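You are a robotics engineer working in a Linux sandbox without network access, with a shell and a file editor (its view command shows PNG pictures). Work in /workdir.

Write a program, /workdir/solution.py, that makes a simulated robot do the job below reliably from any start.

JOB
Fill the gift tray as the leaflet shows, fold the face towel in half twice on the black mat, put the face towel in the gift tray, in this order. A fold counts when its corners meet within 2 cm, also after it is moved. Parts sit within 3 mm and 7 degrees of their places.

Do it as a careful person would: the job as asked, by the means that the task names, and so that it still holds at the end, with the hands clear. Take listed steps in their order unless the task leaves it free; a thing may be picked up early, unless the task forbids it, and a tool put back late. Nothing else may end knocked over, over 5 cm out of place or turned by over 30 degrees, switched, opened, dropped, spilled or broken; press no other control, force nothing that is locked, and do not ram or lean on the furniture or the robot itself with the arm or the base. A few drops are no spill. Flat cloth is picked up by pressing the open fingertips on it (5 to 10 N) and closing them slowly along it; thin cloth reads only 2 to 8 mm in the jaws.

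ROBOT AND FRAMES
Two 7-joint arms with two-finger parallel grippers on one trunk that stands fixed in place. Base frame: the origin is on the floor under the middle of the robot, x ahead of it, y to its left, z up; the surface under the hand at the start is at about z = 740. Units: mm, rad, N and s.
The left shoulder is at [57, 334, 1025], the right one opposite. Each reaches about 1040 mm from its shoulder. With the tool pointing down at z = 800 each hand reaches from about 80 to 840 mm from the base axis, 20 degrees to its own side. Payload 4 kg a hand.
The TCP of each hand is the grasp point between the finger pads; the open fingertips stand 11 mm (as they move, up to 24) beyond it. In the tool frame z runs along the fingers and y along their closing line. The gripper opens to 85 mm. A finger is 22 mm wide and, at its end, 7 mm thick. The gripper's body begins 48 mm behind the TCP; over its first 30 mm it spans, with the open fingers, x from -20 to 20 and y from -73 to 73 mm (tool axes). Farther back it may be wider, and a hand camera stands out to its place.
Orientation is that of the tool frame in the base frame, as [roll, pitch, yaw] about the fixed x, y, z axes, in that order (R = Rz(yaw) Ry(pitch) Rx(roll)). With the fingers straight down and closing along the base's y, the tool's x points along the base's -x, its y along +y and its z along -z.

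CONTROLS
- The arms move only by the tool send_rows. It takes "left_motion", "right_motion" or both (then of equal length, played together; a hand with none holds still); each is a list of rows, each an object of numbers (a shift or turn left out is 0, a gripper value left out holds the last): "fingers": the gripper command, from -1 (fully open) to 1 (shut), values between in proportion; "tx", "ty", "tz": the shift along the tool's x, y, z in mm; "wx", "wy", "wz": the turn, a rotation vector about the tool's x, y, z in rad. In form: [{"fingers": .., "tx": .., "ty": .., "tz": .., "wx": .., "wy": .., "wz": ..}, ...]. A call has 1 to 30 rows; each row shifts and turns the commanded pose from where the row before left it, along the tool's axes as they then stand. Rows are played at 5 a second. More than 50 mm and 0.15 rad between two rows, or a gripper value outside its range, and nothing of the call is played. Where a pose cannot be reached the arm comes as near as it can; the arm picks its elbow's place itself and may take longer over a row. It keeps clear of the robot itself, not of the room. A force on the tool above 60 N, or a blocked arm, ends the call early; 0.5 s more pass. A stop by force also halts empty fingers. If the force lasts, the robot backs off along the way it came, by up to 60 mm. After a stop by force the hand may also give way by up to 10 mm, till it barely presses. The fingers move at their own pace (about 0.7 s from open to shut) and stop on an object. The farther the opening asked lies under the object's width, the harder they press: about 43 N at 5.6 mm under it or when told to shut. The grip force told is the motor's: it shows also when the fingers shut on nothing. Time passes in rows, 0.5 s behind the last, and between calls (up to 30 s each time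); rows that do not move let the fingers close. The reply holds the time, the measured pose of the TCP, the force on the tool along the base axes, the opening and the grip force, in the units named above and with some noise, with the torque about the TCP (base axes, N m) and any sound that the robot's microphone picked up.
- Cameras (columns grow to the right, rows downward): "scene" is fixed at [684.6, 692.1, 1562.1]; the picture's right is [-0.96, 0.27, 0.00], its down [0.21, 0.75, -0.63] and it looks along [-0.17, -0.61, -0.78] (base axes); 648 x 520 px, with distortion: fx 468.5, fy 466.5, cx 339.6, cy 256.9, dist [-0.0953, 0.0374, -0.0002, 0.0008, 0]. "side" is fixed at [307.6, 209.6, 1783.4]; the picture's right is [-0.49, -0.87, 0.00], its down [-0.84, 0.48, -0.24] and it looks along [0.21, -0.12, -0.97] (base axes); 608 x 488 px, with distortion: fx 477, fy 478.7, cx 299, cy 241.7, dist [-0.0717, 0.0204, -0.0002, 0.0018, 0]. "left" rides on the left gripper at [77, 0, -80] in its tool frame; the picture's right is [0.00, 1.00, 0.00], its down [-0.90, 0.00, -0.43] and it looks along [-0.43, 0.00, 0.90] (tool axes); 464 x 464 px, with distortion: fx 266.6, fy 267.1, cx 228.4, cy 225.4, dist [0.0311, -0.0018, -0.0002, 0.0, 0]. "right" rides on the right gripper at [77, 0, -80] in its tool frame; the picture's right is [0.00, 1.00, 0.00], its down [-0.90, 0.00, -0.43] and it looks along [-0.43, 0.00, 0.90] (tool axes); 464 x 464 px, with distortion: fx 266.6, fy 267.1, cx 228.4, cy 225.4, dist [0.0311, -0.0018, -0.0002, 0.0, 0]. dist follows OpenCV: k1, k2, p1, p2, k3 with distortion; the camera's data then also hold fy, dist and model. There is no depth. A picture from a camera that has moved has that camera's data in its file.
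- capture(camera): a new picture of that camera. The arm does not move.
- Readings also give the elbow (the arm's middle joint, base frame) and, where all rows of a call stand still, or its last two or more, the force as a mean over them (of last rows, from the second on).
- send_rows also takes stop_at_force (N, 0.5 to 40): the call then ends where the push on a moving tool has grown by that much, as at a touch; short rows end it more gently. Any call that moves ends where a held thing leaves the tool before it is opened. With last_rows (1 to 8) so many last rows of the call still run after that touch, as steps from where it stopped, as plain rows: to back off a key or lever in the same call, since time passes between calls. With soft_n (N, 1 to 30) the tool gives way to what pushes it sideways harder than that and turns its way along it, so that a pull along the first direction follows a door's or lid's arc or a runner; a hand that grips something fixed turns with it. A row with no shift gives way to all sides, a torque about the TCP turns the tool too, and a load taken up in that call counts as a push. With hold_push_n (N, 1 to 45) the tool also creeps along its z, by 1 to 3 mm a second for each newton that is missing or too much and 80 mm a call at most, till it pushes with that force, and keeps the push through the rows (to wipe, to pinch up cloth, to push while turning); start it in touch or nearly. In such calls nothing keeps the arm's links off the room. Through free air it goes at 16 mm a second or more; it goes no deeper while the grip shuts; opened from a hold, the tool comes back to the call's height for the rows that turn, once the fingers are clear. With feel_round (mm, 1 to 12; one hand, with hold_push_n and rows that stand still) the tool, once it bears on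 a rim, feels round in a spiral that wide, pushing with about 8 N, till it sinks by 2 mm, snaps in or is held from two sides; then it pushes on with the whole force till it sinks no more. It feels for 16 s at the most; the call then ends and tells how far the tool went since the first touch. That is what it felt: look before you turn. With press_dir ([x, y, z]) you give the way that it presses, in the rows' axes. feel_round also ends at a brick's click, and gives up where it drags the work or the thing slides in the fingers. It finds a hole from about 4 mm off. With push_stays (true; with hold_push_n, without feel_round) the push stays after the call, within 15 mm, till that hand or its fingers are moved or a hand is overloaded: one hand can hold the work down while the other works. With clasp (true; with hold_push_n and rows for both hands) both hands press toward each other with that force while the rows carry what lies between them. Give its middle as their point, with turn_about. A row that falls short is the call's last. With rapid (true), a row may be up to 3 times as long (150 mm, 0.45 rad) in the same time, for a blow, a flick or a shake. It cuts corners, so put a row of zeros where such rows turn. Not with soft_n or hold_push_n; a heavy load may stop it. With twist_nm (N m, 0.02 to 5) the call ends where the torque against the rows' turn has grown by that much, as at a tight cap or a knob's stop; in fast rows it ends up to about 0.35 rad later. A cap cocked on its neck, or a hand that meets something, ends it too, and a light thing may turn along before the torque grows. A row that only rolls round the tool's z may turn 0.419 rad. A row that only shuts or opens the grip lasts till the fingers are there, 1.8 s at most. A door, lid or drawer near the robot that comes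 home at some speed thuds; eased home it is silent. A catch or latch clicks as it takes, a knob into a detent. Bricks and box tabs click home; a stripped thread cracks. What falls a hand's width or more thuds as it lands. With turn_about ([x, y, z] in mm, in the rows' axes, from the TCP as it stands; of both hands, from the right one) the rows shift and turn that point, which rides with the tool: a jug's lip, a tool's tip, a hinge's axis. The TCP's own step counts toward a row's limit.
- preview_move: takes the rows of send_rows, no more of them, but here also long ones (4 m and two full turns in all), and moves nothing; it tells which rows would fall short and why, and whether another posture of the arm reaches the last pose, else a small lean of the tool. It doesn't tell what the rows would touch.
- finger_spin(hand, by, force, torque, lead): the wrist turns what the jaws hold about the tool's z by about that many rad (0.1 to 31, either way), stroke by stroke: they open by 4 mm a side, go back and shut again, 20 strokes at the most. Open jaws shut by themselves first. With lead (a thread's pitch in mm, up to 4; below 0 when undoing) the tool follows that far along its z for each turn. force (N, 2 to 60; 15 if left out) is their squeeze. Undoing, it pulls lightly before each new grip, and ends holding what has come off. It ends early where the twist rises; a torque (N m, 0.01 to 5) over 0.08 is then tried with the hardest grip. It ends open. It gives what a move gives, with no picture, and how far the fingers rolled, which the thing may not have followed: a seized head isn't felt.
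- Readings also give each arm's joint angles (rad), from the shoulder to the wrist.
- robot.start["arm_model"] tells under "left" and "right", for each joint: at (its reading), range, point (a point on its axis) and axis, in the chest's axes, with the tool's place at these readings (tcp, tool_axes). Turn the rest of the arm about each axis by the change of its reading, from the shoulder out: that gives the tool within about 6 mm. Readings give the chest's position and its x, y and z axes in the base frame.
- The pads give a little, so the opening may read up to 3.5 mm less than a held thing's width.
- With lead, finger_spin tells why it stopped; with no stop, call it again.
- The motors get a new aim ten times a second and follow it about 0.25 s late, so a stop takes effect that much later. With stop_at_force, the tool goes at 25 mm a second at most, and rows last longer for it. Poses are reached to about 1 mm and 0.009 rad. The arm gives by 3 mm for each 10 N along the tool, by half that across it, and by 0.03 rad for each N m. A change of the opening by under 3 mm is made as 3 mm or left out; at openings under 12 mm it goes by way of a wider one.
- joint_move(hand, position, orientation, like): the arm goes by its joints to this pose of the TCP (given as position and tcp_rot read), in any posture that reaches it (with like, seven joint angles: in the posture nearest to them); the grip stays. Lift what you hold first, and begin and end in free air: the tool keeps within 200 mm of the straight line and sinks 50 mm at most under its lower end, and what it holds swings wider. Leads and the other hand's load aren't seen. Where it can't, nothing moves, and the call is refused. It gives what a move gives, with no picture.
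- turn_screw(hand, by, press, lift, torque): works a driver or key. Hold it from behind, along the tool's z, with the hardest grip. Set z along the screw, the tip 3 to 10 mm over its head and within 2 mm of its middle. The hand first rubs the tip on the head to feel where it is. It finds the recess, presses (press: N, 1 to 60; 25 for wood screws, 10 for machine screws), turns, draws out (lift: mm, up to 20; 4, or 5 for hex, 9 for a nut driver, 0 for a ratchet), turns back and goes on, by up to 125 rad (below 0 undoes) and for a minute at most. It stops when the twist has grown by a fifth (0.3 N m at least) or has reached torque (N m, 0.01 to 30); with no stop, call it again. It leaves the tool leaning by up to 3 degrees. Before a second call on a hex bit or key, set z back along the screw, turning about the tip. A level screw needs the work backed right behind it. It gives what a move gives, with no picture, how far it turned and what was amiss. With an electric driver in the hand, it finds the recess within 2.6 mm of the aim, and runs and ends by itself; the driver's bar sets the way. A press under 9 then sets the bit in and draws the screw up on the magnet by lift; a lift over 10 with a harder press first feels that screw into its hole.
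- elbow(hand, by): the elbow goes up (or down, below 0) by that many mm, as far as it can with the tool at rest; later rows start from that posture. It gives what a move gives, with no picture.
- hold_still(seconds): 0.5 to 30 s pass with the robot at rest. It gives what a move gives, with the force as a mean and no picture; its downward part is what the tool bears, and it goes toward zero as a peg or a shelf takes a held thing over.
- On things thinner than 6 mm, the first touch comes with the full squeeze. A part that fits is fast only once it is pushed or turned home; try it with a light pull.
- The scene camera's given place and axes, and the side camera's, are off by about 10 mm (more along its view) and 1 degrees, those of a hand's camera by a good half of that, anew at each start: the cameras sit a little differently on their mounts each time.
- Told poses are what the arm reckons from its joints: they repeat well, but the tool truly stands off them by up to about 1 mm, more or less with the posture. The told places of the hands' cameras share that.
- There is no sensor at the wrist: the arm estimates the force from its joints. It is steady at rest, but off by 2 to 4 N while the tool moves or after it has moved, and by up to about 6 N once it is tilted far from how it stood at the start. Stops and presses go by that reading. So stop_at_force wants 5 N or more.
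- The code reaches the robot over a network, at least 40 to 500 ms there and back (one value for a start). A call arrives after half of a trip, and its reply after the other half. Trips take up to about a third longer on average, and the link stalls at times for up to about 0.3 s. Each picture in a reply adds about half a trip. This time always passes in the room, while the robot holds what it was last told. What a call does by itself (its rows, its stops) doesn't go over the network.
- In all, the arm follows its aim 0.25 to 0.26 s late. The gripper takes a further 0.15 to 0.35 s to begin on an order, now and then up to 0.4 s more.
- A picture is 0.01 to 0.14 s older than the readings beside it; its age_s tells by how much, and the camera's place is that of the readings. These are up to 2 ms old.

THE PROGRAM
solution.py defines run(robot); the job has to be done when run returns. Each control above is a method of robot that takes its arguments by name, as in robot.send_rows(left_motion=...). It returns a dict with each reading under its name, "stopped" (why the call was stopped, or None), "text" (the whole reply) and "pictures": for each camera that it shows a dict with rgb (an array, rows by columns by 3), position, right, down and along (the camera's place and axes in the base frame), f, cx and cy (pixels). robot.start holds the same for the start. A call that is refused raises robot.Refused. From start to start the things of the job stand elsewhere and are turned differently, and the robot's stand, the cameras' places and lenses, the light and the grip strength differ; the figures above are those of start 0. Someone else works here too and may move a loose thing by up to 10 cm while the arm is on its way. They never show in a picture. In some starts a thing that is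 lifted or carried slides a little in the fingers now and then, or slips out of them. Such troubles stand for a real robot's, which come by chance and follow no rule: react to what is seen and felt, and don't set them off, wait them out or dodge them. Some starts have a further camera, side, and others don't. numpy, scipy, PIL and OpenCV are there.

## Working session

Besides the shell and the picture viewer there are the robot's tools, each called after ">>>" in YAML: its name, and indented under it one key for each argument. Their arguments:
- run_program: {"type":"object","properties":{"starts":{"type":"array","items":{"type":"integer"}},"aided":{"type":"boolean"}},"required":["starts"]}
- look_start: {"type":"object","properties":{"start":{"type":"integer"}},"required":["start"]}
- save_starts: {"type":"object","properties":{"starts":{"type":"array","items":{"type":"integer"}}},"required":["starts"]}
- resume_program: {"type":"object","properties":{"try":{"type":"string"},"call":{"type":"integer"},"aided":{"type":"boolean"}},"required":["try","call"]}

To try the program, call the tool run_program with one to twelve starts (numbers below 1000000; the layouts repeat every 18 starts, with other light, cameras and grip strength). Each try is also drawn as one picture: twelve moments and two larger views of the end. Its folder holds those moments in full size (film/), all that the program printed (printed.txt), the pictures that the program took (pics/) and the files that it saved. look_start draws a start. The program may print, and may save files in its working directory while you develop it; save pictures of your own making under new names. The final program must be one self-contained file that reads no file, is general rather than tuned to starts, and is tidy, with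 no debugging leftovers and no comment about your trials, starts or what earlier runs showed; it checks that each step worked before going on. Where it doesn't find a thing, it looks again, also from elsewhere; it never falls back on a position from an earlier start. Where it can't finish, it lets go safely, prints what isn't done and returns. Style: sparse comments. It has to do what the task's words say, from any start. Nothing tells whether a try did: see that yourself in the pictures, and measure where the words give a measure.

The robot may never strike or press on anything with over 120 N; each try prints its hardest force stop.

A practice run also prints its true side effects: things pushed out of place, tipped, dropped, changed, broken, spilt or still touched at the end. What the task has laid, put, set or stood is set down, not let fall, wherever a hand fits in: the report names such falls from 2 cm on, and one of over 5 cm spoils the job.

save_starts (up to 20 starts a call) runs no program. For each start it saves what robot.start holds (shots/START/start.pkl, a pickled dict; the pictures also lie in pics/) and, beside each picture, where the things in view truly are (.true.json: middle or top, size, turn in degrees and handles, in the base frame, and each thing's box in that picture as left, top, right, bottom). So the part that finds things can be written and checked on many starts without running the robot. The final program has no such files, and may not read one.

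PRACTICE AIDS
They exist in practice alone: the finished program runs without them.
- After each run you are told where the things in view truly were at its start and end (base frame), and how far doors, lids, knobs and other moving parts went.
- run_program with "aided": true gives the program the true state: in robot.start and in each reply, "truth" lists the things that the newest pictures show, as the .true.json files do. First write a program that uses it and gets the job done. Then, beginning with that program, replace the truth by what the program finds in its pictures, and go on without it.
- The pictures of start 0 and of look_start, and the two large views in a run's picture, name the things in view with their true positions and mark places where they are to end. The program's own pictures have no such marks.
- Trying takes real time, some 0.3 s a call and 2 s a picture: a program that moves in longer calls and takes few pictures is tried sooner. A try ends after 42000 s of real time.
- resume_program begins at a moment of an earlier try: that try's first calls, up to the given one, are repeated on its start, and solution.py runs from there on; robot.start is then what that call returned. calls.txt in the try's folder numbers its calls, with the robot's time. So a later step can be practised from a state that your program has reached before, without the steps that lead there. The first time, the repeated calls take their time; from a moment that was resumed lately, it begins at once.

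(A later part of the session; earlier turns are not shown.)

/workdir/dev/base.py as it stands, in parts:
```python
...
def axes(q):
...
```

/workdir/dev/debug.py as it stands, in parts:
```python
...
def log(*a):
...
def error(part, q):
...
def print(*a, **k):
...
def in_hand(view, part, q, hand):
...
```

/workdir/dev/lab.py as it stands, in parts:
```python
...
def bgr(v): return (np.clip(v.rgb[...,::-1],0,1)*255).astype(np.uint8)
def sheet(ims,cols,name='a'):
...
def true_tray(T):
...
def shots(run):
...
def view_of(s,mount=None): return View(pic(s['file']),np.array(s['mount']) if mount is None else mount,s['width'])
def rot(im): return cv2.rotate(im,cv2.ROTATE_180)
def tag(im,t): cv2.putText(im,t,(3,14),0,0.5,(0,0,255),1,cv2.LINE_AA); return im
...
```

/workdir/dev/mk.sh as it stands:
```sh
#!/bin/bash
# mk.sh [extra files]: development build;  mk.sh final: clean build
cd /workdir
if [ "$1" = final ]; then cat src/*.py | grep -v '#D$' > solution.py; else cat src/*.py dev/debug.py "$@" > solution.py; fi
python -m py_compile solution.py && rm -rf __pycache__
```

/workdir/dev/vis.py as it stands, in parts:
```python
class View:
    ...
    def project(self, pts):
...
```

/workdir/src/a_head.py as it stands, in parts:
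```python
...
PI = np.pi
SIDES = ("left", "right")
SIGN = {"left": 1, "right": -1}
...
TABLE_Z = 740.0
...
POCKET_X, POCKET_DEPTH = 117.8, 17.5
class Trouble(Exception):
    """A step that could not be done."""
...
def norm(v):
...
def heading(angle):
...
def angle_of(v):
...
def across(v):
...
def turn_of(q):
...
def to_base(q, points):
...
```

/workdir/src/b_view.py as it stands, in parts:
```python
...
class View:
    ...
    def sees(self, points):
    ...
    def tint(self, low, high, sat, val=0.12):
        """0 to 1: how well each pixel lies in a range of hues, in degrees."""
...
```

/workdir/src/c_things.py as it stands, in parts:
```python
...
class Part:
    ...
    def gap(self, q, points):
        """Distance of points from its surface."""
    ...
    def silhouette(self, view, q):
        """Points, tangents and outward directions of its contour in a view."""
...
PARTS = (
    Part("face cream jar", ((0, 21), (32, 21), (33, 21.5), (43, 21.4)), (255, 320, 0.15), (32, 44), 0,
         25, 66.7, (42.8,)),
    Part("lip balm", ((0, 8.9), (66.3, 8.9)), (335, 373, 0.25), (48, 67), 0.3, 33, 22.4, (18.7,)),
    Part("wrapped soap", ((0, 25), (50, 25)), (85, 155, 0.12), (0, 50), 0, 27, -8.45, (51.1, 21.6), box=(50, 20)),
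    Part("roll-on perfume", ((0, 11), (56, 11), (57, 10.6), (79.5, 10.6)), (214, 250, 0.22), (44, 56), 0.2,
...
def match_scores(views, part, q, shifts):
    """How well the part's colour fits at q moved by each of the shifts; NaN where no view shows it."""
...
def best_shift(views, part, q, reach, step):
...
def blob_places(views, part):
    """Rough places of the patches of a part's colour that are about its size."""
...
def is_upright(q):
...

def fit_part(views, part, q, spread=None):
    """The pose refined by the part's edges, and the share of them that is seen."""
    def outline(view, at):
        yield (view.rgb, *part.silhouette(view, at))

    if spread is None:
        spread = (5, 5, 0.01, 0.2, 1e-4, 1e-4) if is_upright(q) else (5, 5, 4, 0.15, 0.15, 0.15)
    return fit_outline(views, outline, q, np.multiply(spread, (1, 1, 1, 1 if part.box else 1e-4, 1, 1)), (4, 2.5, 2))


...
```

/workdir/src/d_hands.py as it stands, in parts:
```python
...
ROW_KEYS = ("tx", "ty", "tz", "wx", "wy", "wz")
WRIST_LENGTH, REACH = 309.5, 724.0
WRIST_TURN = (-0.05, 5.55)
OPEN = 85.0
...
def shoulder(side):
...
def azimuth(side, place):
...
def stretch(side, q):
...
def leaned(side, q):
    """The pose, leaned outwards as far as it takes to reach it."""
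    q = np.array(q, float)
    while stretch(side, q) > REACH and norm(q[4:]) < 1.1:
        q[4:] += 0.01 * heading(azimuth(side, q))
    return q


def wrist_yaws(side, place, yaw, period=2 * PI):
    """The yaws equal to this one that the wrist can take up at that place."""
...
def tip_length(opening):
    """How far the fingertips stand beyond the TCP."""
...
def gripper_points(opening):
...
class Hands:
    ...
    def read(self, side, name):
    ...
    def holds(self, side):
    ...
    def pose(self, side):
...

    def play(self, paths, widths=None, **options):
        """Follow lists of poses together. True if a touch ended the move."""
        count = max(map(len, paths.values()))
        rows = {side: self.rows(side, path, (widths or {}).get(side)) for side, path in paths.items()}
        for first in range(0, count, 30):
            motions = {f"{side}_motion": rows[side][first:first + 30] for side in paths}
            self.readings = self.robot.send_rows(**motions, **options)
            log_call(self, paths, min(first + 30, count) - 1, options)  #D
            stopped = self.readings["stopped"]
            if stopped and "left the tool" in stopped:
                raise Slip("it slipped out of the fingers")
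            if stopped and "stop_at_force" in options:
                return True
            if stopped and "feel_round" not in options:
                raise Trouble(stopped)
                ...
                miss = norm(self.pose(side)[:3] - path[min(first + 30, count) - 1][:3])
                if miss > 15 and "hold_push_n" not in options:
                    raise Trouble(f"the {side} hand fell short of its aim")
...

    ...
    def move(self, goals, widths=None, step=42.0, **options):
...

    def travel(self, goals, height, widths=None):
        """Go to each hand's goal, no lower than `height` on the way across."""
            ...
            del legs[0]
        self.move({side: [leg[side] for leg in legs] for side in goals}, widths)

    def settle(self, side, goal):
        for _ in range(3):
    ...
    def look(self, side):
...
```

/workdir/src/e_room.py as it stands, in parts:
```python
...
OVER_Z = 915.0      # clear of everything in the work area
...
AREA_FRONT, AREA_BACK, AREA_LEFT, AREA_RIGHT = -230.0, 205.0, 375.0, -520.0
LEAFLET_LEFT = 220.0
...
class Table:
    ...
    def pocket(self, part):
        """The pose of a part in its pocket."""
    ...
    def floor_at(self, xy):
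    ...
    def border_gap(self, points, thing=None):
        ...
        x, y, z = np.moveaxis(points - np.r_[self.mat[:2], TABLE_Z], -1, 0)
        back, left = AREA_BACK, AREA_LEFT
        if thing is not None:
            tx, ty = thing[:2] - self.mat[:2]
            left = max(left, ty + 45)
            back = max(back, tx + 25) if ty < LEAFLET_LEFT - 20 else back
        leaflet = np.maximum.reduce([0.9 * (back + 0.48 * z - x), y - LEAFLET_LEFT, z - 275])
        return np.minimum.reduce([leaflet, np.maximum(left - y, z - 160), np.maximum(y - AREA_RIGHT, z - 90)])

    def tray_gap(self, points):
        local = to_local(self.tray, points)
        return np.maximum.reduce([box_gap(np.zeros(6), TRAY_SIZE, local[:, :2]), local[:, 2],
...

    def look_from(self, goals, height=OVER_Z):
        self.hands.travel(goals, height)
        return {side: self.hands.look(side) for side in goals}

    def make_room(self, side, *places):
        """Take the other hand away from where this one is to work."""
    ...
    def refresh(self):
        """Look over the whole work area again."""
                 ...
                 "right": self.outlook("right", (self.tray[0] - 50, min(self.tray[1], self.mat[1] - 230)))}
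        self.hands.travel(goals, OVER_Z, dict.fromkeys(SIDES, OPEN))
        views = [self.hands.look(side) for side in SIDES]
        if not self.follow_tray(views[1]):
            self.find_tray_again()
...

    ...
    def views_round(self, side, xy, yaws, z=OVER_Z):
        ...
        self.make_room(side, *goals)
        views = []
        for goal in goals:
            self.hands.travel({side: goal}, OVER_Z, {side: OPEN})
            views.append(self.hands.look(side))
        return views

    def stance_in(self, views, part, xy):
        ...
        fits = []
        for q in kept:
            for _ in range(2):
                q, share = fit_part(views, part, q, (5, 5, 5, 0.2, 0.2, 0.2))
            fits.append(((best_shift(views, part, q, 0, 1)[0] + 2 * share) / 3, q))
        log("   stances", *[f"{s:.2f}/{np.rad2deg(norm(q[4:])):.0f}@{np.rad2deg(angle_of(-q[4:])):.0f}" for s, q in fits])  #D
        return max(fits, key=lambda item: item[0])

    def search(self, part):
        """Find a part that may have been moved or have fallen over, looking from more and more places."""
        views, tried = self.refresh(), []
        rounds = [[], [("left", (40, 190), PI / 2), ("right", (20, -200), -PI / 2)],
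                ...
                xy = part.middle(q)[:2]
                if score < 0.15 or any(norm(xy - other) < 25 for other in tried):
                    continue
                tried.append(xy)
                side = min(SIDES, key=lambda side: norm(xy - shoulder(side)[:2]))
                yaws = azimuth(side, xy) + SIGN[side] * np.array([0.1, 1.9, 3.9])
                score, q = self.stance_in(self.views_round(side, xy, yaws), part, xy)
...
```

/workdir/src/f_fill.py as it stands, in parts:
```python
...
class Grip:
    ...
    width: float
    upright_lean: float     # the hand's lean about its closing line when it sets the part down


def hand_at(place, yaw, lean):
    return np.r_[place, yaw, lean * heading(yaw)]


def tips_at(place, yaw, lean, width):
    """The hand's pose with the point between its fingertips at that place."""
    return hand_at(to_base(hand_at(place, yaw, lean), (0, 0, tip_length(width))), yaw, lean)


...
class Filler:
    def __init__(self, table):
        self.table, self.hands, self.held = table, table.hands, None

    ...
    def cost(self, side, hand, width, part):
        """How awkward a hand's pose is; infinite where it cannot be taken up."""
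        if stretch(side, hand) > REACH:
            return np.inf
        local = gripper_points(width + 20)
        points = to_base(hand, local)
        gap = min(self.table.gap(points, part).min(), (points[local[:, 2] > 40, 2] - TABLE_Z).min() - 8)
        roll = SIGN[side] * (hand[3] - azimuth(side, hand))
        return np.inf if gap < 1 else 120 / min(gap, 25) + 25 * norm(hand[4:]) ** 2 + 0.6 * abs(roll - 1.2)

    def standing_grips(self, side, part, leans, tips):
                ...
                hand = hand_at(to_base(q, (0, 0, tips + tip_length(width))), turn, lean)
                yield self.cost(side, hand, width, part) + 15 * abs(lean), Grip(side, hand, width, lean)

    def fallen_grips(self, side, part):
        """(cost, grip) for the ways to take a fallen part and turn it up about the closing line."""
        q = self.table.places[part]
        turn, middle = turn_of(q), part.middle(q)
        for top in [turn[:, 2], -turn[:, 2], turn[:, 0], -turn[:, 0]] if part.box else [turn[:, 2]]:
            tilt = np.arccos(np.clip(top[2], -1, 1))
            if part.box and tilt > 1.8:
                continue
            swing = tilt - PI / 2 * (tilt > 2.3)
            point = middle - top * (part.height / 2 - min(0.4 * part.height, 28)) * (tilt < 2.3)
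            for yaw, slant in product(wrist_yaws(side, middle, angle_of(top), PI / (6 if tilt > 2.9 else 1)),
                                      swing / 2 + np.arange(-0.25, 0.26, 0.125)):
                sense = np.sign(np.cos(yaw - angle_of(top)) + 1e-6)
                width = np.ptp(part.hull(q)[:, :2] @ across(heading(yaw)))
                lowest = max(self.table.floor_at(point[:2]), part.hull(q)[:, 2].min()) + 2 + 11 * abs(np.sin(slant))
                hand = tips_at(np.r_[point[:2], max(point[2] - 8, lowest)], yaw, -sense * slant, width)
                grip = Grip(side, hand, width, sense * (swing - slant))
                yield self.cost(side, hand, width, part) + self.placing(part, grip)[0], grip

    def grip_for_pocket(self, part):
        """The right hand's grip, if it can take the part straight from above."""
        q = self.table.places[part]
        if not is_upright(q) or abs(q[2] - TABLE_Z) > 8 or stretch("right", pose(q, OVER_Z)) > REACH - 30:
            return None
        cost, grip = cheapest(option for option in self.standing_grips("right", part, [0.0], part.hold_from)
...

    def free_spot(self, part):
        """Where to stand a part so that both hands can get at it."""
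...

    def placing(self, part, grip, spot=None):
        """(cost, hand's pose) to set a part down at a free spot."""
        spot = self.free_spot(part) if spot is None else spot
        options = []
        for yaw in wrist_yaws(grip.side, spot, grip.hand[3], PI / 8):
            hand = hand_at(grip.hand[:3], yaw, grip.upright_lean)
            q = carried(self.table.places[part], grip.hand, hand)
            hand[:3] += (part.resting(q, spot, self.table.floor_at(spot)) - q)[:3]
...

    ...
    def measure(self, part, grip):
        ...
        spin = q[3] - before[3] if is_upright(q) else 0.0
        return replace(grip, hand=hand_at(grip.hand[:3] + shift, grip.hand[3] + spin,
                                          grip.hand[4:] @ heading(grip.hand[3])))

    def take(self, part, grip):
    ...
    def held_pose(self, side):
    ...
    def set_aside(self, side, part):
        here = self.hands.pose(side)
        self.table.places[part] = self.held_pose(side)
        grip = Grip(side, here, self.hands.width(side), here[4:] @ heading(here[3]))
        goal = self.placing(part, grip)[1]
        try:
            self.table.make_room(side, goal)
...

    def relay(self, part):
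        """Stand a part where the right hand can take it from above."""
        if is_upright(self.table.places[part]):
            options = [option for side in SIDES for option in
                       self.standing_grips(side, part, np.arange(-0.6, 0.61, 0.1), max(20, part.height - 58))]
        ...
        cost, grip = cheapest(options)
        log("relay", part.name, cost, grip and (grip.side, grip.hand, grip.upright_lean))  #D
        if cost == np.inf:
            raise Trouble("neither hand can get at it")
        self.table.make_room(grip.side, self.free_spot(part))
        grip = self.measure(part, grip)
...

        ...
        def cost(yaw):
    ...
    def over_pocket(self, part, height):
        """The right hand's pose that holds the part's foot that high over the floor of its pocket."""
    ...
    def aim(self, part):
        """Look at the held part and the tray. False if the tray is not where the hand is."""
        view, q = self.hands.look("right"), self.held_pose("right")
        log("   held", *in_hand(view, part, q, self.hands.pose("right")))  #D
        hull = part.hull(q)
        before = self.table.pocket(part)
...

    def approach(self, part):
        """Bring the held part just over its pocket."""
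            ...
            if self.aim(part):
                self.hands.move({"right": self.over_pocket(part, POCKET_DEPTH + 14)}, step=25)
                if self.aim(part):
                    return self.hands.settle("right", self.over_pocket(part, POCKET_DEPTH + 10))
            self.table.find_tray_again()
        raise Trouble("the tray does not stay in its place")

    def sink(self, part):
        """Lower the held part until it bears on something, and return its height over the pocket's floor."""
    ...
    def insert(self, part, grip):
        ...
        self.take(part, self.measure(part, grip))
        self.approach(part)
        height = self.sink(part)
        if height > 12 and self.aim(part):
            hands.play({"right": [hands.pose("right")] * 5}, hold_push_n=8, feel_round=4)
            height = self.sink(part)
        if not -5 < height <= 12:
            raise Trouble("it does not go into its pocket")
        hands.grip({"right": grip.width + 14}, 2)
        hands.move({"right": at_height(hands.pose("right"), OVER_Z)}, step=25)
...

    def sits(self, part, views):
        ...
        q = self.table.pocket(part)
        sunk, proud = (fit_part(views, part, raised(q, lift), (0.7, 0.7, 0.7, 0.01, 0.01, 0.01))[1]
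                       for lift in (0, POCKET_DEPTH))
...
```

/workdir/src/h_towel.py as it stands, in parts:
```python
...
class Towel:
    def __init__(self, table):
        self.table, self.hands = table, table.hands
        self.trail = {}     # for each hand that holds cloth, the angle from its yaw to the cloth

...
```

```bash
cd /workdir && tail -2 runs/008_start9/moves.txt | cut -c1-170 && python - <<'E'
import re
def sub(f,a,b):
    s=open(f).read(); assert s.count(a)==1,(f,a,s.count(a)); open(f,'w').write(s.replace(a,b))
d='src/d_hands.py'
sub(d,'WRIST_LENGTH, REACH = 309.5, 724.0\nWRIST_TURN = (-0.05, 5.55)','WRIST_LENGTH, NEAREST, REACH = 309.5, 300.0, 724.0\nWRIST_TURN = (0.1, 5.55)')
sub(d,'''    """The pose, leaned outwards as far as it takes to reach it."""
    q = np.array(q, float)
    while stretch(side, q) > REACH and norm(q[4:]) < 1.1:
        q[4:] += 0.01 * heading(azimuth(side, q))
''','''    """The pose, leaned outwards or inwards as far as it takes to reach it."""
    q = np.array(q, float)
    while not NEAREST < stretch(side, q) < REACH and norm(q[4:]) < 1.1:
        q[4:] += 0.01 * heading(azimuth(side, q)) * np.sign(stretch(side, q) - 2 * NEAREST)
''')
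sub(d,'def play(self, paths, widths=None, **options):','def play(self, paths, widths=None, slack=15.0, **options):')
sub(d,'if miss > 15 and','if miss > slack and')
sub(d,'def travel(self, goals, height, widths=None):','def travel(self, goals, height, widths=None, slack=15.0):')
sub(d,'for side in goals}, widths)\n\n    def settle','for side in goals}, widths, slack=slack)\n\n    def settle')
e='src/e_room.py'
sub(e,'''    def look_from(self, goals, height=OVER_Z):
        self.hands.travel(goals, height)
''','''    def look_from(self, goals, height=OVER_Z):
        self.hands.travel(goals, height, dict.fromkeys((side for side in goals if not self.hands.holds(side)), OPEN), 80)
''')
sub(e,'''        self.hands.travel(goals, OVER_Z, dict.fromkeys(SIDES, OPEN))
        views = [self.hands.look(side) for side in SIDES]
''','''        views = list(self.look_from(goals).values())
''')
sub(e,'''        views = []
        for goal in goals:
            self.hands.travel({side: goal}, OVER_Z, {side: OPEN})
            views.append(self.hands.look(side))
        return views
''','''        return [self.look_from({side: goal})[side] for goal in goals]
''')
sub(e,'''            tx, ty = thing[:2] - self.mat[:2]
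            left = max(left, ty + 45)
            back = max(back, tx + 25) if ty < LEAFLET_LEFT - 20 else back
        leaflet = np.maximum.reduce([0.9 * (back + 0.48 * z - x), y - LEAFLET_LEFT, z - 275])
''','''            tx, ty = thing[:2] - self.mat[:2]
            left = max(left, ty + 45)
            if tx > back + 50 and ty > 100:
                beside = min(beside, ty - 30)
            elif ty < beside:
                back = max(back, tx + 25)
        leaflet = np.maximum.reduce([0.9 * (back + 0.48 * z - x), y - beside, z - 275])
''')
sub(e,'back, left = AREA_BACK, AREA_LEFT','back, left, beside = AREA_BACK, AREA_LEFT, LEAFLET_LEFT')
sub(e,'''        for q in kept:
            for _ in range(2):
''','''        for q in kept:
            along = [q + np.r_[turn_of(q)[:, 2] * shift, 0, 0, 0] for shift in ([0] if is_upright(q) else range(-21, 22, 7))]
            q = max(along, key=lambda q: fit_part(views, part, q, (3, 3, 3, 0.15, 0.15, 0.15))[1])
            for _ in range(2):
''')
sub(e,'side = min(SIDES, key=lambda side: norm(xy - shoulder(side)[:2]))','side = min(SIDES, key=lambda side: abs(norm(xy - shoulder(side)[:2]) - 500))')
sub(e,'np.array([0.1, 1.9, 3.9])','np.array([0.3, 2.1, 4.0])')
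sub(e,'''                if score < 0.15 or any(norm(xy - other) < 25 for other in tried):''','''                log("  sighting", score, xy)  #D
                if score < 0.15 or any(norm(xy - other) < 25 for other in tried):''')
sub(e,'views, tried = self.refresh(), []','views, tried = self.refresh(), [self.pocket(other)[:2] for other in self.filled]')
c='src/c_things.py'
sub(c,'''def fit_part(views, part, q, spread=None):
    """The pose refined by the part's edges, and the share of them that is seen."""
    def outline(view, at):
        yield (view.rgb, *part.silhouette(view, at))
''','''def fit_part(views, part, q, spread=None, rims_only=False):
    """The pose refined by the part's edges, and the share of them that is seen."""
    def outline(view, at):
        points, tangents, outward = part.silhouette(view, at)
        used = (tangents[:, 2] == 0) & (points[:, 2] > 0) | (not rims_only)
        yield view.rgb, points[used], tangents[used], outward[used]
''')
f='src/f_fill.py'
sub(f,'''    upright_lean: float     # the hand's lean about its closing line when it sets the part down


def hand_at(place, yaw, lean):
    return np.r_[place, yaw, lean * heading(yaw)]


def tips_at(place, yaw, lean, width):
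    """The hand's pose with the point between its fingertips at that place."""
    return hand_at(to_base(hand_at(place, yaw, lean), (0, 0, tip_length(width))), yaw, lean)
''','''    swing: float = 0.0      # the turn about the closing line that stands the part up


def hand_at(place, yaw, lean, sway=0.0):
    """A hand that leans about its closing line and sways across it."""
    return np.r_[place, yaw, lean * heading(yaw) + sway * across(heading(yaw))]


def turned(hand, by, swing=0.0):
    ahead = heading(hand[3])
    return hand_at(hand[:3], hand[3] + by, hand[4:] @ ahead + swing, hand[4:] @ across(ahead))
''')
sub(f,'''        if stretch(side, hand) > REACH:
            return np.inf
''','''        if not NEAREST < stretch(side, hand) < REACH:
            return np.inf
''')
sub(f,'''        gap = min(self.table.gap(points, part).min(), (points[local[:, 2] > 40, 2] - TABLE_Z).min() - 8)
        roll = SIGN[side] * (hand[3] - azimuth(side, hand))
        return np.inf if gap < 1 else 120 / min(gap, 25) + 25''','''        gap = min(self.table.gap(points, part).min(), (points[local[:, 2] > 40, 2] - TABLE_Z).min() - 8)
        roll = SIGN[side] * (hand[3] - azimuth(side, hand))
        return np.inf if gap < 1 else 120 / min(gap, 25) + 25''')
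sub(f,'Grip(side, hand, width, lean)\n','Grip(side, hand, width)\n')
s=open(f).read()
a=s.index('    def fallen_grips'); b=s.index('    def grip_for_pocket')
s=s[:a]+'''    def fallen_grips(self, side, part):
        """(cost, grip) for the ways to take a fallen part and stand it up, or else only to move it."""
        q = self.table.places[part]
        turn, middle, hull = turn_of(q), part.middle(q), part.hull(q)
        for top in [turn[:, 2], -turn[:, 2], turn[:, 0], -turn[:, 0]] if part.box else [turn[:, 2]]:
            tilt = np.arccos(np.clip(top[2], -1, 1))
            if part.box and tilt > 1.8:
                continue
            swing = tilt - PI / 2 * (tilt > 2.3)
            point = middle - top * (part.height / 2 - min(0.4 * part.height, 28)) * (tilt < 2.3)
            floor = max(self.table.floor_at(point[:2]), hull[:, 2].min())
            ways = [(swing, swing / 2 + more, 0.0) for more in np.arange(-0.25, 0.26, 0.125)]
            ways += product([0.0], np.arange(-0.75, 0.76, 0.25), [0.0] if part.box else np.arange(-0.5, 0.51, 0.25))
            for yaw, (swing, slant, sway) in product(wrist_yaws(side, middle, angle_of(top), PI / (6 if tilt > 2.9 else 1)), ways):
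                sense = np.sign(np.cos(yaw - angle_of(top)) + 1e-6)
                hand = hand_at(point, yaw, -sense * slant, sway)
                width = np.ptp(hull @ turn_of(hand)[:, 1])
                low = to_base(hand, gripper_points(width + 20 * abs(sway)))[:, 2].min()
                hand[:3] = to_base(hand, (0, 0, max(tip_length(width) - 8, (floor + 2 - low) / turn_of(hand)[2, 2])))
                grip = Grip(side, hand, width, sense * swing)
                if (cost := self.cost(side, hand, width, part)) < np.inf:
                    yield cost + self.placing(part, grip)[0] + 90 * (swing == 0), grip

'''+s[b:]
open(f,'w').write(s)
sub(f,'''    def placing(self, part, grip, spot=None):
        """(cost, hand's pose) to set a part down at a free spot."""
        spot = self.free_spot(part) if spot is None else spot
        options = []
        for yaw in wrist_yaws(grip.side, spot, grip.hand[3], PI / 8):
            hand = hand_at(grip.hand[:3], yaw, grip.upright_lean)
''','''    def placing(self, part, grip):
        """(cost, hand's pose) to set a part down at the free spot."""
        spot, options = self.spot, []
        for yaw in wrist_yaws(grip.side, spot, grip.hand[3], PI / 8):
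            hand = turned(grip.hand, yaw - grip.hand[3], grip.swing)
''')
sub(f,'''        return replace(grip, hand=hand_at(grip.hand[:3] + shift, grip.hand[3] + spin,
                                          grip.hand[4:] @ heading(grip.hand[3])))
''','''        return replace(grip, hand=turned(grip.hand + np.r_[shift, 0, 0, 0], spin))
''')
sub(f,'''        here = self.hands.pose(side)
        self.table.places[part] = self.held_pose(side)
        grip = Grip(side, here, self.hands.width(side), here[4:] @ heading(here[3]))
        goal = self.placing(part, grip)[1]
''','''        self.table.places[part], self.spot = self.held_pose(side), self.free_spot(part)
        goal = self.placing(part, Grip(side, self.hands.pose(side), self.hands.width(side)))[1]
''')
sub(f,'''        """Stand a part where the right hand can take it from above."""
''','''        """Stand a part where the right hand can take it from above."""
        self.spot = self.free_spot(part)
''')
sub(f,'grip.upright_lean))  #D','grip.swing))  #D')
sub(f,'self.table.make_room(grip.side, self.free_spot(part))','self.table.make_room(grip.side, self.spot)')
sub(f,'self.table, self.hands, self.held = table, table.hands, None','''self.table, self.hands = table, table.hands
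        self.held = self.spot = None''')
sub(f,'''        log("   held", *in_hand(view, part, q, self.hands.pose("right")))  #D
''','''        log("   held", error(part, q))  #D
''')
sub(f,'''                self.hands.move({"right": self.over_pocket(part, POCKET_DEPTH + 14)}, step=25)
                if self.aim(part):
                    return self.hands.settle("right", self.over_pocket(part, POCKET_DEPTH + 10))
''','''                self.hands.move({"right": self.over_pocket(part, POCKET_DEPTH + 14)}, step=25)
                return self.hands.settle("right", self.over_pocket(part, POCKET_DEPTH + 10))
''')
sub(f,'''        self.approach(part)
        height = self.sink(part)
        if height > 12 and self.aim(part):
            hands.play({"right": [hands.pose("right")] * 5}, hold_push_n=8, feel_round=4)
            height = self.sink(part)
        if not -5 < height <= 12:
            raise Trouble("it does not go into its pocket")
''','''        for feel in (False, True):
            self.approach(part)
            height = self.sink(part)
            if feel and height > 14:
                hands.play({"right": [hands.pose("right")] * 5}, hold_push_n=8, feel_round=4)
                height = self.sink(part)
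            if -5 < height <= 14:
                break
        else:
            raise Trouble("it does not go into its pocket")
''')
sub(f,'(0.7, 0.7, 0.7, 0.01, 0.01, 0.01))[1]','(1, 1, 1, 0.01, 0.01, 0.01), True)[1]')
E
cat > dev/x_fill.py <<'E'

Towel.finish = lambda self: None
E
dev/mk.sh dev/x_fill.py
```

```text
204 356.1 right [ 393.   -300.7  1060.4    -0.      0.     -0.01] miss [ 0.25  0.25  0.4  -0.    0.   -0.01] w 85.2 0.0 F [0.0, -0.6, 0.5] j7 2.501 {} 
207 359.0 left [200.9  307.7  934.6    0.05  -0.     0.  ] miss [ 20.83 -11.71  19.6   -0.01  -0.     0.  ] w 85.2 0.1 F [0.5, -0.8, -1.6] j7 2.749 {} 
```

>>> run_program:
  starts: [3,8,9,4]
  aided: true

```text
start 3: the program ran to its end; ended at 372 s after 189 calls; force stops 0; side effects: none; picture: runs/009_start3/film.png
truly, at the start (base frame, mm): gift tray middle [522.0, -100.0, 757.0], turned 176.0 degrees; face cream jar middle [550.0, 367.0, 762.0], turned 24.0 degrees; serum bottle middle [709.0, 163.0, 784.0], turned -111.0 degrees; wrapped soap middle [411.0, 393.0, 765.0], turned -135.0 degrees; lip balm middle [492.0, 439.0, 773.0], turned 109.0 degrees; roll-on perfume middle [660.0, 388.0, 780.0], turned -154.0 degrees; face towel middle [542.0, 227.0, 764.0], its own corners [[480.0, 208.0, 745.0], [559.0, 125.0, 747.0], [629.0, 344.0, 746.0], [463.0, 192.0, 790.0]], 30% lying open; black mat top [525.0, 130.0, 742.0], turned 90.0 degrees; gift tray top [524.0, -67.0, 747.0], turned -4.0 degrees; saddle hook middle [456.0, 535.0, 771.0], turned -90.0 degrees; rack post middle [605.0, 555.0, 818.0], turned 90.0 degrees; saddle hook middle [456.0, 580.0, 771.0], turned -90.0 degrees; hook holder middle [478.0, 580.0, 760.0], turned -90.0 degrees; yellow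 nail polish middle [456.0, -405.0, 774.0], turned -90.0 degrees; rack post middle [605.0, 625.0, 818.0], turned 90.0 degrees; blue nail polish middle [522.0, -405.0, 774.0], turned -90.0 degrees
truly, at the end (base frame, mm): gift tray middle [522.0, -100.0, 757.0], turned 176.0 degrees; face cream jar middle [581.0, -222.0, 774.0], turned 35.0 degrees; serum bottle middle [440.0, -214.0, 797.0], turned -101.0 degrees; wrapped soap middle [506.0, -218.0, 777.0], turned 176.0 degrees; lip balm middle [538.0, -220.0, 786.0], turned 120.0 degrees; roll-on perfume middle [474.0, -216.0, 792.0], turned -144.0 degrees; face towel middle [542.0, 227.0, 764.0], its own corners [[480.0, 208.0, 745.0], [559.0, 125.0, 747.0], [629.0, 344.0, 746.0], [463.0, 192.0, 790.0]], 30% lying open; black mat top [525.0, 130.0, 742.0], turned 90.0 degrees; gift tray top [524.0, -68.0, 747.0], turned -4.0 degrees; yellow nail polish middle [456.0, -405.0, 774.0], turned -90.0 degrees; lipstick cap middle [390.0, -405.0, 760.0], turned 90.0 degrees; blue nail polish middle [522.0, -405.0, 774.0], turned -90.0 degrees; beige foundation bottle middle [588.0, -405.0, 776.0], turned -90.0 degrees; saddle hook middle [456.0, 535.0, 771.0], turned -90.0 degrees; saddle hook middle [456.0, 580.0, 771.0], turned -90.0 degrees; lipstick cap middle [456.0, -470.0, 760.0], turned 90.0 degrees

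start 8: the program ran to its end; ended at 396 s after 243 calls; force stops 0; side effects: none; picture: runs/009_start8/film.png
truly, at the start (base frame, mm): gift tray middle [439.0, -332.0, 756.0], turned -107.0 degrees; face cream jar middle [380.0, 269.0, 762.0], turned 27.0 degrees; serum bottle middle [616.0, 120.0, 784.0], turned 11.0 degrees; wrapped soap middle [568.0, 266.0, 765.0], turned 100.0 degrees; lip balm middle [448.0, 246.0, 773.0], turned 132.0 degrees; roll-on perfume middle [303.0, 209.0, 780.0], turned 67.0 degrees; face towel middle [440.0, 45.0, 761.0], its own corners [[374.0, 8.0, 745.0], [475.0, -53.0, 748.0], [513.0, 172.0, 746.0], [347.0, 8.0, 768.0]], 31% lying open; black mat top [425.0, -20.0, 742.0], turned 90.0 degrees; gift tray top [408.0, -323.0, 746.0], turned 73.0 degrees; rack post middle [505.0, 405.0, 818.0], turned 90.0 degrees; gift tray leaflet middle [754.0, -2.0, 873.0], turned -92.0 degrees; saddle hook middle [356.0, 385.0, 771.0], turned -90.0 degrees; rack post middle [505.0, 475.0, 818.0], turned 90.0 degrees; saddle hook middle [356.0, 430.0, 771.0], turned -90.0 degrees; beige foundation bottle middle [488.0, -555.0, 776.0], turned -90.0 degrees; blue nail polish middle [422.0, -555.0, 774.0], turned -90.0 degrees
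truly, at the end (base frame, mm): gift tray middle [439.0, -332.0, 757.0], turned -107.0 degrees; face cream jar middle [571.0, -303.0, 774.0], turned 52.0 degrees; serum bottle middle [616.0, 120.0, 784.0], turned 11.0 degrees; wrapped soap middle [549.0, -376.0, 777.0], turned -107.0 degrees; lip balm middle [558.0, -346.0, 786.0], turned -126.0 degrees; roll-on perfume middle [303.0, 209.0, 780.0], turned 67.0 degrees; face towel middle [440.0, 45.0, 761.0], its own corners [[374.0, 8.0, 745.0], [475.0, -53.0, 748.0], [513.0, 172.0, 746.0], [347.0, 8.0, 768.0]], 31% lying open; black mat top [425.0, -20.0, 742.0], turned 90.0 degrees; gift tray top [408.0, -323.0, 747.0], turned 73.0 degrees; rack post middle [505.0, 405.0, 818.0], turned 90.0 degrees; gift tray leaflet middle [754.0, -2.0, 873.0], turned -92.0 degrees; rack post middle [505.0, 475.0, 818.0], turned 90.0 degrees; saddle hook middle [356.0, 385.0, 771.0], turned -90.0 degrees; saddle hook middle [356.0, 430.0, 771.0], turned -90.0 degrees; hook holder middle [377.0, 430.0, 760.0], turned -90.0 degrees; saddle hook middle [356.0, 475.0, 771.0], turned -90.0 degrees
face cream jar: something is in the fingers' way
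roll-on perfume: it is not to be seen
roll-on perfume: it is not to be seen
roll-on perfume: it is not to be seen
roll-on perfume: it is not to be seen
roll-on perfume: it is not to be seen
roll-on perfume: it is not to be seen
roll-on perfume: it is not to be seen
roll-on perfume: it is not to be seen
roll-on perfume: it is not to be seen
Not done: the roll-on perfume is not in its pocket

start 9: the program ran to its end; ended at 691 s after 338 calls; force stops 0; side effects: none; picture: runs/009_start9/film.png
truly, at the start (base frame, mm): gift tray middle [443.0, -302.0, 755.0], turned 87.0 degrees; face cream jar middle [435.0, 269.0, 762.0], turned 122.0 degrees; serum bottle middle [241.0, 321.0, 784.0], turned -170.0 degrees; wrapped soap middle [234.0, 43.0, 765.0], turned -174.0 degrees; lip balm middle [339.0, 305.0, 773.0], turned -172.0 degrees; roll-on perfume middle [586.0, 323.0, 780.0], turned -89.0 degrees; face towel middle [431.0, 105.0, 762.0], its own corners [[367.0, 90.0, 745.0], [440.0, 3.0, 748.0], [531.0, 211.0, 746.0], [350.0, 79.0, 782.0]], 30% lying open; black mat top [425.0, 30.0, 742.0], turned 90.0 degrees; gift tray top [476.0, -303.0, 745.0], turned -93.0 degrees; rack post middle [505.0, 455.0, 818.0], turned 90.0 degrees; gift tray leaflet middle [762.0, -69.0, 873.0], turned -86.0 degrees; saddle hook middle [356.0, 435.0, 771.0], turned -90.0 degrees; saddle hook middle [356.0, 480.0, 771.0], turned -90.0 degrees; rack post middle [505.0, 525.0, 818.0], turned 90.0 degrees; beige foundation bottle middle [488.0, -505.0, 776.0], turned -90.0 degrees; cream foundation bottle middle [554.0, -505.0, 776.0], turned -90.0 degrees
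truly, at the end (base frame, mm): gift tray middle [439.0, -302.0, 755.0], turned 87.0 degrees; face cream jar middle [318.0, -362.0, 774.0], turned -13.0 degrees; serum bottle middle [241.0, 321.0, 784.0], turned -170.0 degrees; wrapped soap middle [234.0, 43.0, 765.0], turned -174.0 degrees; lip balm middle [319.0, -318.0, 785.0], turned 121.0 degrees; roll-on perfume middle [586.0, 323.0, 780.0], turned -89.0 degrees; face towel middle [431.0, 105.0, 762.0], its own corners [[367.0, 90.0, 745.0], [440.0, 3.0, 748.0], [531.0, 211.0, 746.0], [350.0, 79.0, 782.0]], 30% lying open; black mat top [425.0, 30.0, 742.0], turned 90.0 degrees; gift tray top [472.0, -304.0, 745.0], turned -93.0 degrees; gift tray leaflet middle [762.0, -69.0, 873.0], turned -86.0 degrees; rack post middle [505.0, 455.0, 818.0], turned 90.0 degrees; rack post middle [505.0, 525.0, 818.0], turned 90.0 degrees; saddle hook middle [356.0, 435.0, 771.0], turned -90.0 degrees; saddle hook middle [356.0, 480.0, 771.0], turned -90.0 degrees; hook holder middle [377.0, 480.0, 760.0], turned -90.0 degrees; saddle hook middle [356.0, 525.0, 771.0], turned -90.0 degrees
face cream jar: it slipped out of the fingers
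face cream jar: the fingers did not close on it
face cream jar: it slipped out of the fingers
face cream jar: it slipped out of the fingers
lip balm: it does not sit in its pocket
lip balm: it is not to be seen
lip balm: it is not to be seen
lip balm: it is not to be seen
lip balm: it is not to be seen
lip balm: it is not to be seen
lip balm: it is not to be seen
lip balm: it is not to be seen
lip balm: it is not to be seen
Not done: the lip balm is not in its pocket

start 4: the program ran to its end; ended at 925 s after 421 calls; force stops 0; side effects: none; picture: runs/009_start4/film.png
truly, at the start (base frame, mm): gift tray middle [593.0, -261.0, 755.0], turned 86.0 degrees; face cream jar middle [729.0, 394.0, 762.0], turned -72.0 degrees; serum bottle middle [526.0, 377.0, 784.0], turned -140.0 degrees; wrapped soap middle [459.0, 387.0, 765.0], turned -97.0 degrees; lip balm middle [574.0, 370.0, 773.0], turned 128.0 degrees; roll-on perfume middle [619.0, 383.0, 780.0], turned -17.0 degrees; face towel middle [605.0, 156.0, 762.0], its own corners [[529.0, 155.0, 745.0], [593.0, 57.0, 747.0], [725.0, 237.0, 745.0], [512.0, 150.0, 764.0]], 30% lying open; black mat top [575.0, 130.0, 742.0], turned 90.0 degrees; gift tray top [625.0, -263.0, 745.0], turned -94.0 degrees; saddle hook middle [506.0, 535.0, 771.0], turned -90.0 degrees; saddle hook middle [506.0, 580.0, 771.0], turned -90.0 degrees; lipstick cap middle [440.0, -405.0, 760.0], turned 90.0 degrees; rack post middle [655.0, 555.0, 818.0], turned 90.0 degrees; yellow nail polish middle [506.0, -405.0, 774.0], turned -90.0 degrees; hook holder middle [527.0, 580.0, 760.0], turned -90.0 degrees; blue nail polish middle [572.0, -405.0, 774.0], turned -90.0 degrees
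truly, at the end (base frame, mm): gift tray middle [593.0, -261.0, 755.0], turned 86.0 degrees; face cream jar middle [470.0, -320.0, 774.0], turned 63.0 degrees; serum bottle middle [481.0, -179.0, 796.0], turned 163.0 degrees; wrapped soap middle [475.0, -244.0, 777.0], turned -94.0 degrees; lip balm middle [474.0, -276.0, 785.0], turned 60.0 degrees; roll-on perfume middle [478.0, -213.0, 792.0], turned -80.0 degrees; face towel middle [605.0, 156.0, 761.0], its own corners [[520.0, 147.0, 745.0], [593.0, 57.0, 747.0], [725.0, 237.0, 745.0], [512.0, 150.0, 761.0]], 31% lying open; black mat top [575.0, 130.0, 742.0], turned 90.0 degrees; gift tray top [625.0, -263.0, 745.0], turned -94.0 degrees; yellow nail polish middle [506.0, -405.0, 774.0], turned -90.0 degrees; lipstick cap middle [440.0, -405.0, 760.0], turned 90.0 degrees; blue nail polish middle [572.0, -405.0, 774.0], turned -90.0 degrees; beige foundation bottle middle [638.0, -405.0, 776.0], turned -90.0 degrees; lipstick cap middle [506.0, -470.0, 760.0], turned 90.0 degrees; lipstick cap middle [440.0, -470.0, 760.0], turned 90.0 degrees; saddle hook middle [506.0, 535.0, 771.0], turned -90.0 degrees
face cream jar: it slipped out of the fingers
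face cream jar: it slipped out of the fingers
wrapped soap: it slipped out of the fingers
wrapped soap: it slipped out of the fingers
wrapped soap: it slipped out of the fingers
serum bottle: it slipped out of the fingers
serum bottle: it is not to be seen
```

```bash
cd /workdir; for s in 4 9; do echo == $s; grep -E "STOP|took|sits|search|relay|PRINT|TEXT" runs/009_start$s/log.txt | cut -c1-150 | sed -E 's/\[[^]]*\] err/ err/' | uniq -f1 | head -42; done; grep sits runs/009_start{3,8}/log.txt | cut -c1-100
```

```text
== 4
  29.3 relay face cream jar 4.81 ('left', array([729.31, 394.1 , 781.57,   1.31,  -0.  ,  -0.  ]), 0.0)
  49.9    took 42.0 26.8
  51.5 STOP stopped in row 5 (left hand): the held thing left the tool; the commanded pose is now the measured one
  51.5 PRINT face cream jar: it slipped out of the fingers
  66.3 search face cream jar [714.59 389.84] 0.78  err [-0.6 -0.2  1.2] tilt 0
  66.3 relay face cream jar 5.1 ('left', array([714.43, 389.8 , 781.57,   0.79,  -0.  ,  -0.  ]), 0.0)
  90.5    took 42.3 26.7
 115.5    took 42.9 27.2
 117.2 STOP stopped in row 6 (right hand): the held thing left the tool; the commanded pose is now the measured one
 117.2 PRINT face cream jar: it slipped out of the fingers
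 130.9 search face cream jar [475.7 -94.6] 0.2  err [ 12.9 -11.8  27.8] tilt 180
 155.5 search face cream jar [446.21 -87.95] 0.19  err [-23.8 -26.4   0.3] tilt 180
 184.2 search face cream jar [470.36 -42.83] 0.76  err [-0.8 -0.4 -0.2] tilt 180
 184.2 relay face cream jar 44.2 ('right', array([471.74, -46.37, 770.76,  -0.44,  -0.93,   0.44]), np.float64(1.5575336660456132))
 227.1    took 42.9 26.7
 253.3 search face cream jar [484.42   1.26] 0.8  err [-1.1  0.7  1.4] tilt 89
 253.3 relay face cream jar 43.45 ('right', array([488.53,  -0.33, 771.36,  -0.42,  -0.94,   0.42]), np.float64(1.5515223949764634))
 287.3    took 42.3 26.2
 310.1    took 42.9 27.3
 323.7    sits 0.63 0.27 0.97 err [ 0.3 -0.2 -0.2] tilt 0
 327.4 relay lip balm 11.98 ('left', array([573.05, 369.41, 783.87,   3.14,  -0.1 ,   0.  ]), 0.0)
 347.0    took 18.0 26.3
 378.6    took 18.0 26.7
 391.2    sits 0.7 0.0 0.95 err [-0.8  0.   0.5] tilt 0
 394.8 relay wrapped soap 8.43 ('left', array([458.89, 386.62, 783.78,   3.14,   0.1 ,  -0.  ]), 0.0)
 410.0    took 20.0 26.8
 411.6 STOP stopped in row 6 (left hand): the held thing left the tool; the commanded pose is now the measured one
 411.6 PRINT wrapped soap: it slipped out of the fingers
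 428.5 search wrapped soap [476.52 389.29] 0.76  err [0.7 0.7 0.4] tilt 0 dyaw 0.8
 428.5 relay wrapped soap 8.76 ('left', array([476.73, 390.66, 783.78,   3.03,   0.1 ,  -0.01]), 0.0)
 455.8    took 20.0 26.9
 457.2 STOP stopped in row 5 (left hand): the held thing left the tool; the commanded pose is now the measured one
 457.2 PRINT wrapped soap: it slipped out of the fingers
 474.3 search wrapped soap [487.35 382.4 ] 0.76  err [-0.3 -0.1  1.3] tilt 0 dyaw 1.2
 474.3 relay wrapped soap 13.15 ('left', array([487.74, 383.86, 783.78,   3.04,   0.2 ,  -0.02]), 0.0)
 501.3    took 20.0 26.8
 502.8 STOP stopped in row 5 (left hand): the held thing left the tool; the commanded pose is now the measured one
 502.8 PRINT wrapped soap: it slipped out of the fingers
 520.0 search wrapped soap [485.55 382.49] 0.74  err [-0.1 -0.1  0.8] tilt 0 dyaw 1.0
 520.0 relay wrapped soap 12.81 ('left', array([485.87, 383.92, 783.78,   2.98,   0.2 ,  -0.03]), 0.0)
 545.2    took 20.0 26.6
 573.2    took 50.5 26.6
== 9
  28.4 relay face cream jar 4.8 ('left', array([431.11, 270.02, 781.57,   1.05,  -0.  ,  -0.  ]), 0.0)
  47.8    took 42.5 22.9
  49.4 STOP stopped in row 6 (left hand): the held thing left the tool; the commanded pose is now the measured one
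  49.4 PRINT face cream jar: it slipped out of the fingers
  63.2 search face cream jar [442.2  259.78] 0.66  err [-1.1  0.5  0.7] tilt 4
  63.2 relay face cream jar 4.82 ('left', array([440.94, 258.49, 781.57,   1.05,  -0.  ,  -0.  ]), 0.0)
  89.2    took 0.0 17.9
  90.8 PRINT face cream jar: the fingers did not close on it
 105.5 search face cream jar [493.25 275.94] 0.67  err [-1.5  1.6 -0.1] tilt 0
 105.5 relay face cream jar 4.82 ('left', array([492.48, 275.57, 781.57,   1.05,  -0.  ,  -0.  ]), 0.0)
 131.4    took 42.0 22.8
 158.5    took 42.8 23.2
 160.3 STOP stopped in row 7 (right hand): the held thing left the tool; the commanded pose is now the measured one
 160.3 TEXT heard: thud
 160.3 PRINT face cream jar: it slipped out of the fingers
 176.4 search face cream jar [ 374.48 -106.99] 0.71  err [-0.5  1.8  1.1] tilt 89
 176.4 relay face cream jar 48.93 ('left', array([ 377.79, -104.3 ,  775.77,    2.69,   -0.47,    0.23]), np.float64(-1.5510506383191982))
 201.9    took 42.0 22.6
 206.9 STOP stopped in row 20 (left hand): the held thing left the tool; the commanded pose is now the measured one
 206.9 PRINT face cream jar: it slipped out of the fingers
 229.2 search face cream jar [324.62  45.14] 0.78  err [-0.4 -0.2  0.9] tilt 89
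 229.2 relay face cream jar 55.24 ('right', array([329.99,  43.99, 774.67,  -2.57,  -0.55,  -0.35]), np.float64(-1.564493786560283))
 256.3    took 41.5 22.6
 279.8    took 42.0 22.5
 294.4    sits 0.82 0.0 0.98 err [ 1.  -1.2 -0.1] tilt 0
 297.9 relay lip balm 5.14 ('right', array([334.28, 301.86, 783.87,   0.52,  -0.  ,  -0.  ]), 0.0)
 318.2    took 18.0 22.0
 343.7    took 17.5 23.2
 358.2    sits 0.0 0.0 0.91 err [ 3.  -0.1  0.5] tilt 0
 358.2 PRINT lip balm: it does not sit in its pocket
 377.1 search lip balm [ 319.08 -316.61] 0.39  err [  8.6 -23.3  16.2] tilt 0
 400.8 PRINT lip balm: it is not to be seen
 419.4 search lip balm [ 318.98 -318.15] 0.39  err [  7.3 -20.4  18.8] tilt 0
 443.2 PRINT lip balm: it is not to be seen
 461.5 search lip balm [ 319.36 -317.  ] 0.38  err [-20.    8.1  21.9] tilt 0
 484.4 PRINT lip balm: it is not to be seen
 502.8 search lip balm [ 318.98 -318.15] 0.41  err [  7.4 -20.8  19.2] tilt 0
 525.0 PRINT lip balm: it is not to be seen
 543.7 search lip balm [ 318.98 -318.15] 0.4  err [  7.7 -20.6  19.3] tilt 0
 567.1 PRINT lip balm: it is not to be seen
 586.0 search lip balm [ 318.98 -318.15] 0.4  err [  7.4 -20.7  19.2] tilt 0
 609.1 PRINT lip balm: it is not to be seen
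runs/009_start3/log.txt:  96.9    sits 0.97 0.0 0.98 err [-0.   0.  -0.3] tilt 1
runs/009_start3/log.txt: 165.6    sits 0.96 0.0 0.92 err [-0.5  0.5 -0.6] tilt 1
runs/009_start3/log.txt: 232.0    sits 0.75 0.0 0.85 err [-0.3  0.4  0.2] tilt 1 dyaw -0.0
runs/009_start3/log.txt: 302.3    sits 0.76 0.44 0.0 err [ 0.1  0.1 -0. ] tilt 1
runs/009_start3/log.txt: 371.3    sits 0.57 0.26 0.35 err [-0.8  0.4 -1.8] tilt 1
runs/009_start8/log.txt: 107.4    sits 0.64 0.0 0.98 err [-0.1 -0.4  0.2] tilt 0
runs/009_start8/log.txt: 181.5    sits 0.52 0.0 0.93 err [-0.3 -0.  -0.5] tilt 0
runs/009_start8/log.txt: 248.8    sits 0.76 0.0 0.87 err [-0.5  0.5  1.1] tilt 1 dyaw 0.0
```

```bash
cd /workdir && grep -A12 "343.7" runs/009_start9/log.txt | cut -c1-160 | head -9; grep -E "sighting" runs/009_start8/log.txt | head -5; cat > dev/t_see.py <<'E'
exec(open('/workdir/dev/lab.py').read())
run,name,t0,t1=sys.argv[1],sys.argv[2],float(sys.argv[3]),float(sys.argv[4])
part=[p for p in PARTS if name in p.name][0]
ims=[]
for s in shots(run):
    if t0<=s['t']<=t1 and s['side']!='scene' and part.name in s['truth']:
        v=view_of(s); c=np.array(s['truth'][part.name]['centre'])
        if not v.sees(c[None])[0]: continue
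        uv=v.project(c); r=max(24,int(55*267/((c-v.eye)@v.axes[2])))
        crop=lambda im: cv2.resize(rot(cv2.getRectSubPix(im,(2*r,2*r),tuple(map(float,uv)))),(130,130),interpolation=cv2.INTER_CUBIC)
        a=tag(crop(bgr(v)),f"{s['t']:.0f}{s['side'][0]}"); b=crop((v.tint(*part.tint)*255).astype(np.uint8))
        ims.append(np.vstack([a,cv2.cvtColor(b,8)]))
print(len(ims)); sheet(ims[:16],8)
E
python dev/t_see.py 009_start8 roll 0 290
```

```text
 343.7    took 17.5 23.2
 347.3    held err [ 0.5  0.2 -0.3] tilt 1
 347.3 tray [ 440.71 -301.26  770.      3.1     0.     -0.  ] 0.76 err [-0.3  0.7 -0. ] 0.3
 354.8    in [ 1.12  0.04 -0.06  0.   -0.07 -0.  ] [-1.1 -1.4  1.7]
 358.2    sits 0.0 0.0 0.91 err [ 3.  -0.1  0.5] tilt 0
 358.2 PRINT lip balm: it does not sit in its pocket
 361.9 tray [ 438.28 -301.54  770.      3.09    0.     -0.  ] 0.77 err [-0.7  0.5 -0. ] 0.2
 361.9   sighting 0.77 [ 319.08 -316.61]
 377.1    stances 0.31/63@-26 0.39/60@107 0.20/63@-136 0.21/64@24 0.36/64@157 0.27/64@-84 0.35/63@68
  46.4   sighting 0.35 [321.93 270.37]
23
```

View /workdir/view/a.png

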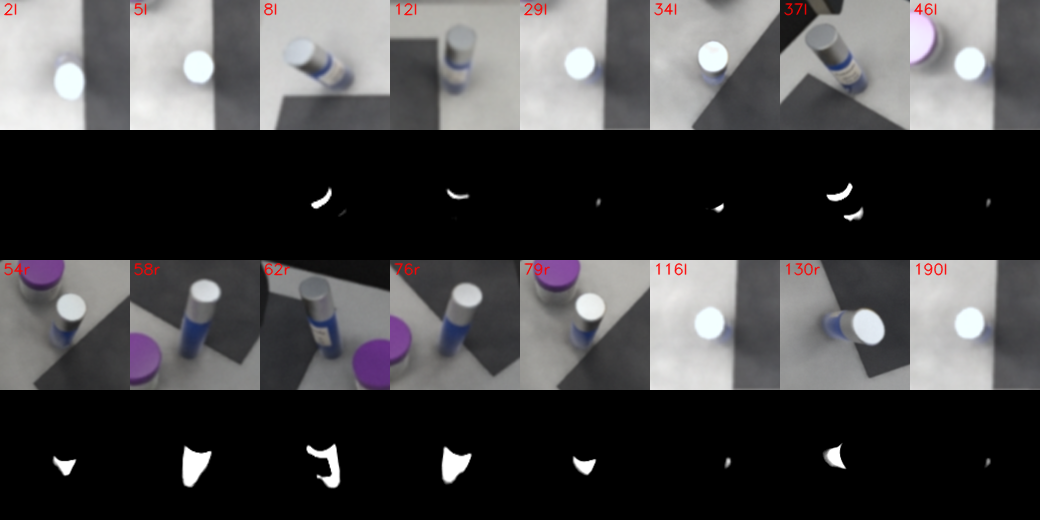

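```bash
cd /workdir && cat > dev/t_s.py <<'E'
exec(open('/workdir/dev/lab.py').read())
S=[s for s in shots('009_start8') if 249<s['t']<272]
part=PARTS[3]; V=[view_of(s) for s in S]
for s,v in zip(S,V):
    q=pose((303,209),740)
    print(s['t'],s['side'],s['hand'],[x.round() for x in blob_places([v],part)], match_scores([v],part,q,np.zeros((1,2))))
print(best_shift(V,part,q,6,2))
for i in range(18):
    T={t['name']+('_top' if 'top' in t else ''):t for t in (lambda T:T if isinstance(T,list) else T['things'])(json.load(open(glob.glob(f'/workdir/shots/{i}/pics/*scene.true.json')[0])))}
    try: tr=true_tray(T)
    except KeyError: continue
    print(i,int(min(stretch('right',pose(to_base(tr,(POCKET_X,p.pocket_y,0)),805)) for p in PARTS)),end='; ')
E
python dev/t_s.py
```

```text
257.8 left [ 354.1  167.3 1078.4   -0.    -0.    -0. ] [] [nan]
257.8 right [ 387.2 -333.2 1060.5   -0.1    0.    -0. ] [array([ 413., -535.])] [nan]
259.6 left [ 353.3  169.4 1080.3   -0.    -0.    -0. ] [] [nan]
259.6 right [ 387.9  -332.7  1059.     -0.11    0.     -0.  ] [array([ 413., -535.])] [nan]
263.2 left [ 463.7   169.6  1059.5     1.58   -0.      0.  ] [] [0.12]
263.2 right [ 443.4  -219.9  1060.5    -1.57   -0.      0.  ] [array([ 424., -523.])] [nan]
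266.8 left [ 403.3   189.7  1060.3     3.13    0.      0.  ] [] [0.01]
266.8 right [ 403.1  -201.3  1061.     -3.14    0.      0.  ] [] [nan]
(np.float64(0.2730052369387603), array([299., 209., 740.,   0.,   0.,   0.]))
0 461; 1 693; 2 499; 3 407; 4 420; 5 424; 6 369; 7 381; 8 490; 9 278; 10 436; 11 539; 12 305; 13 538; 14 293; 15 293; 16 626; 17 430; 
```

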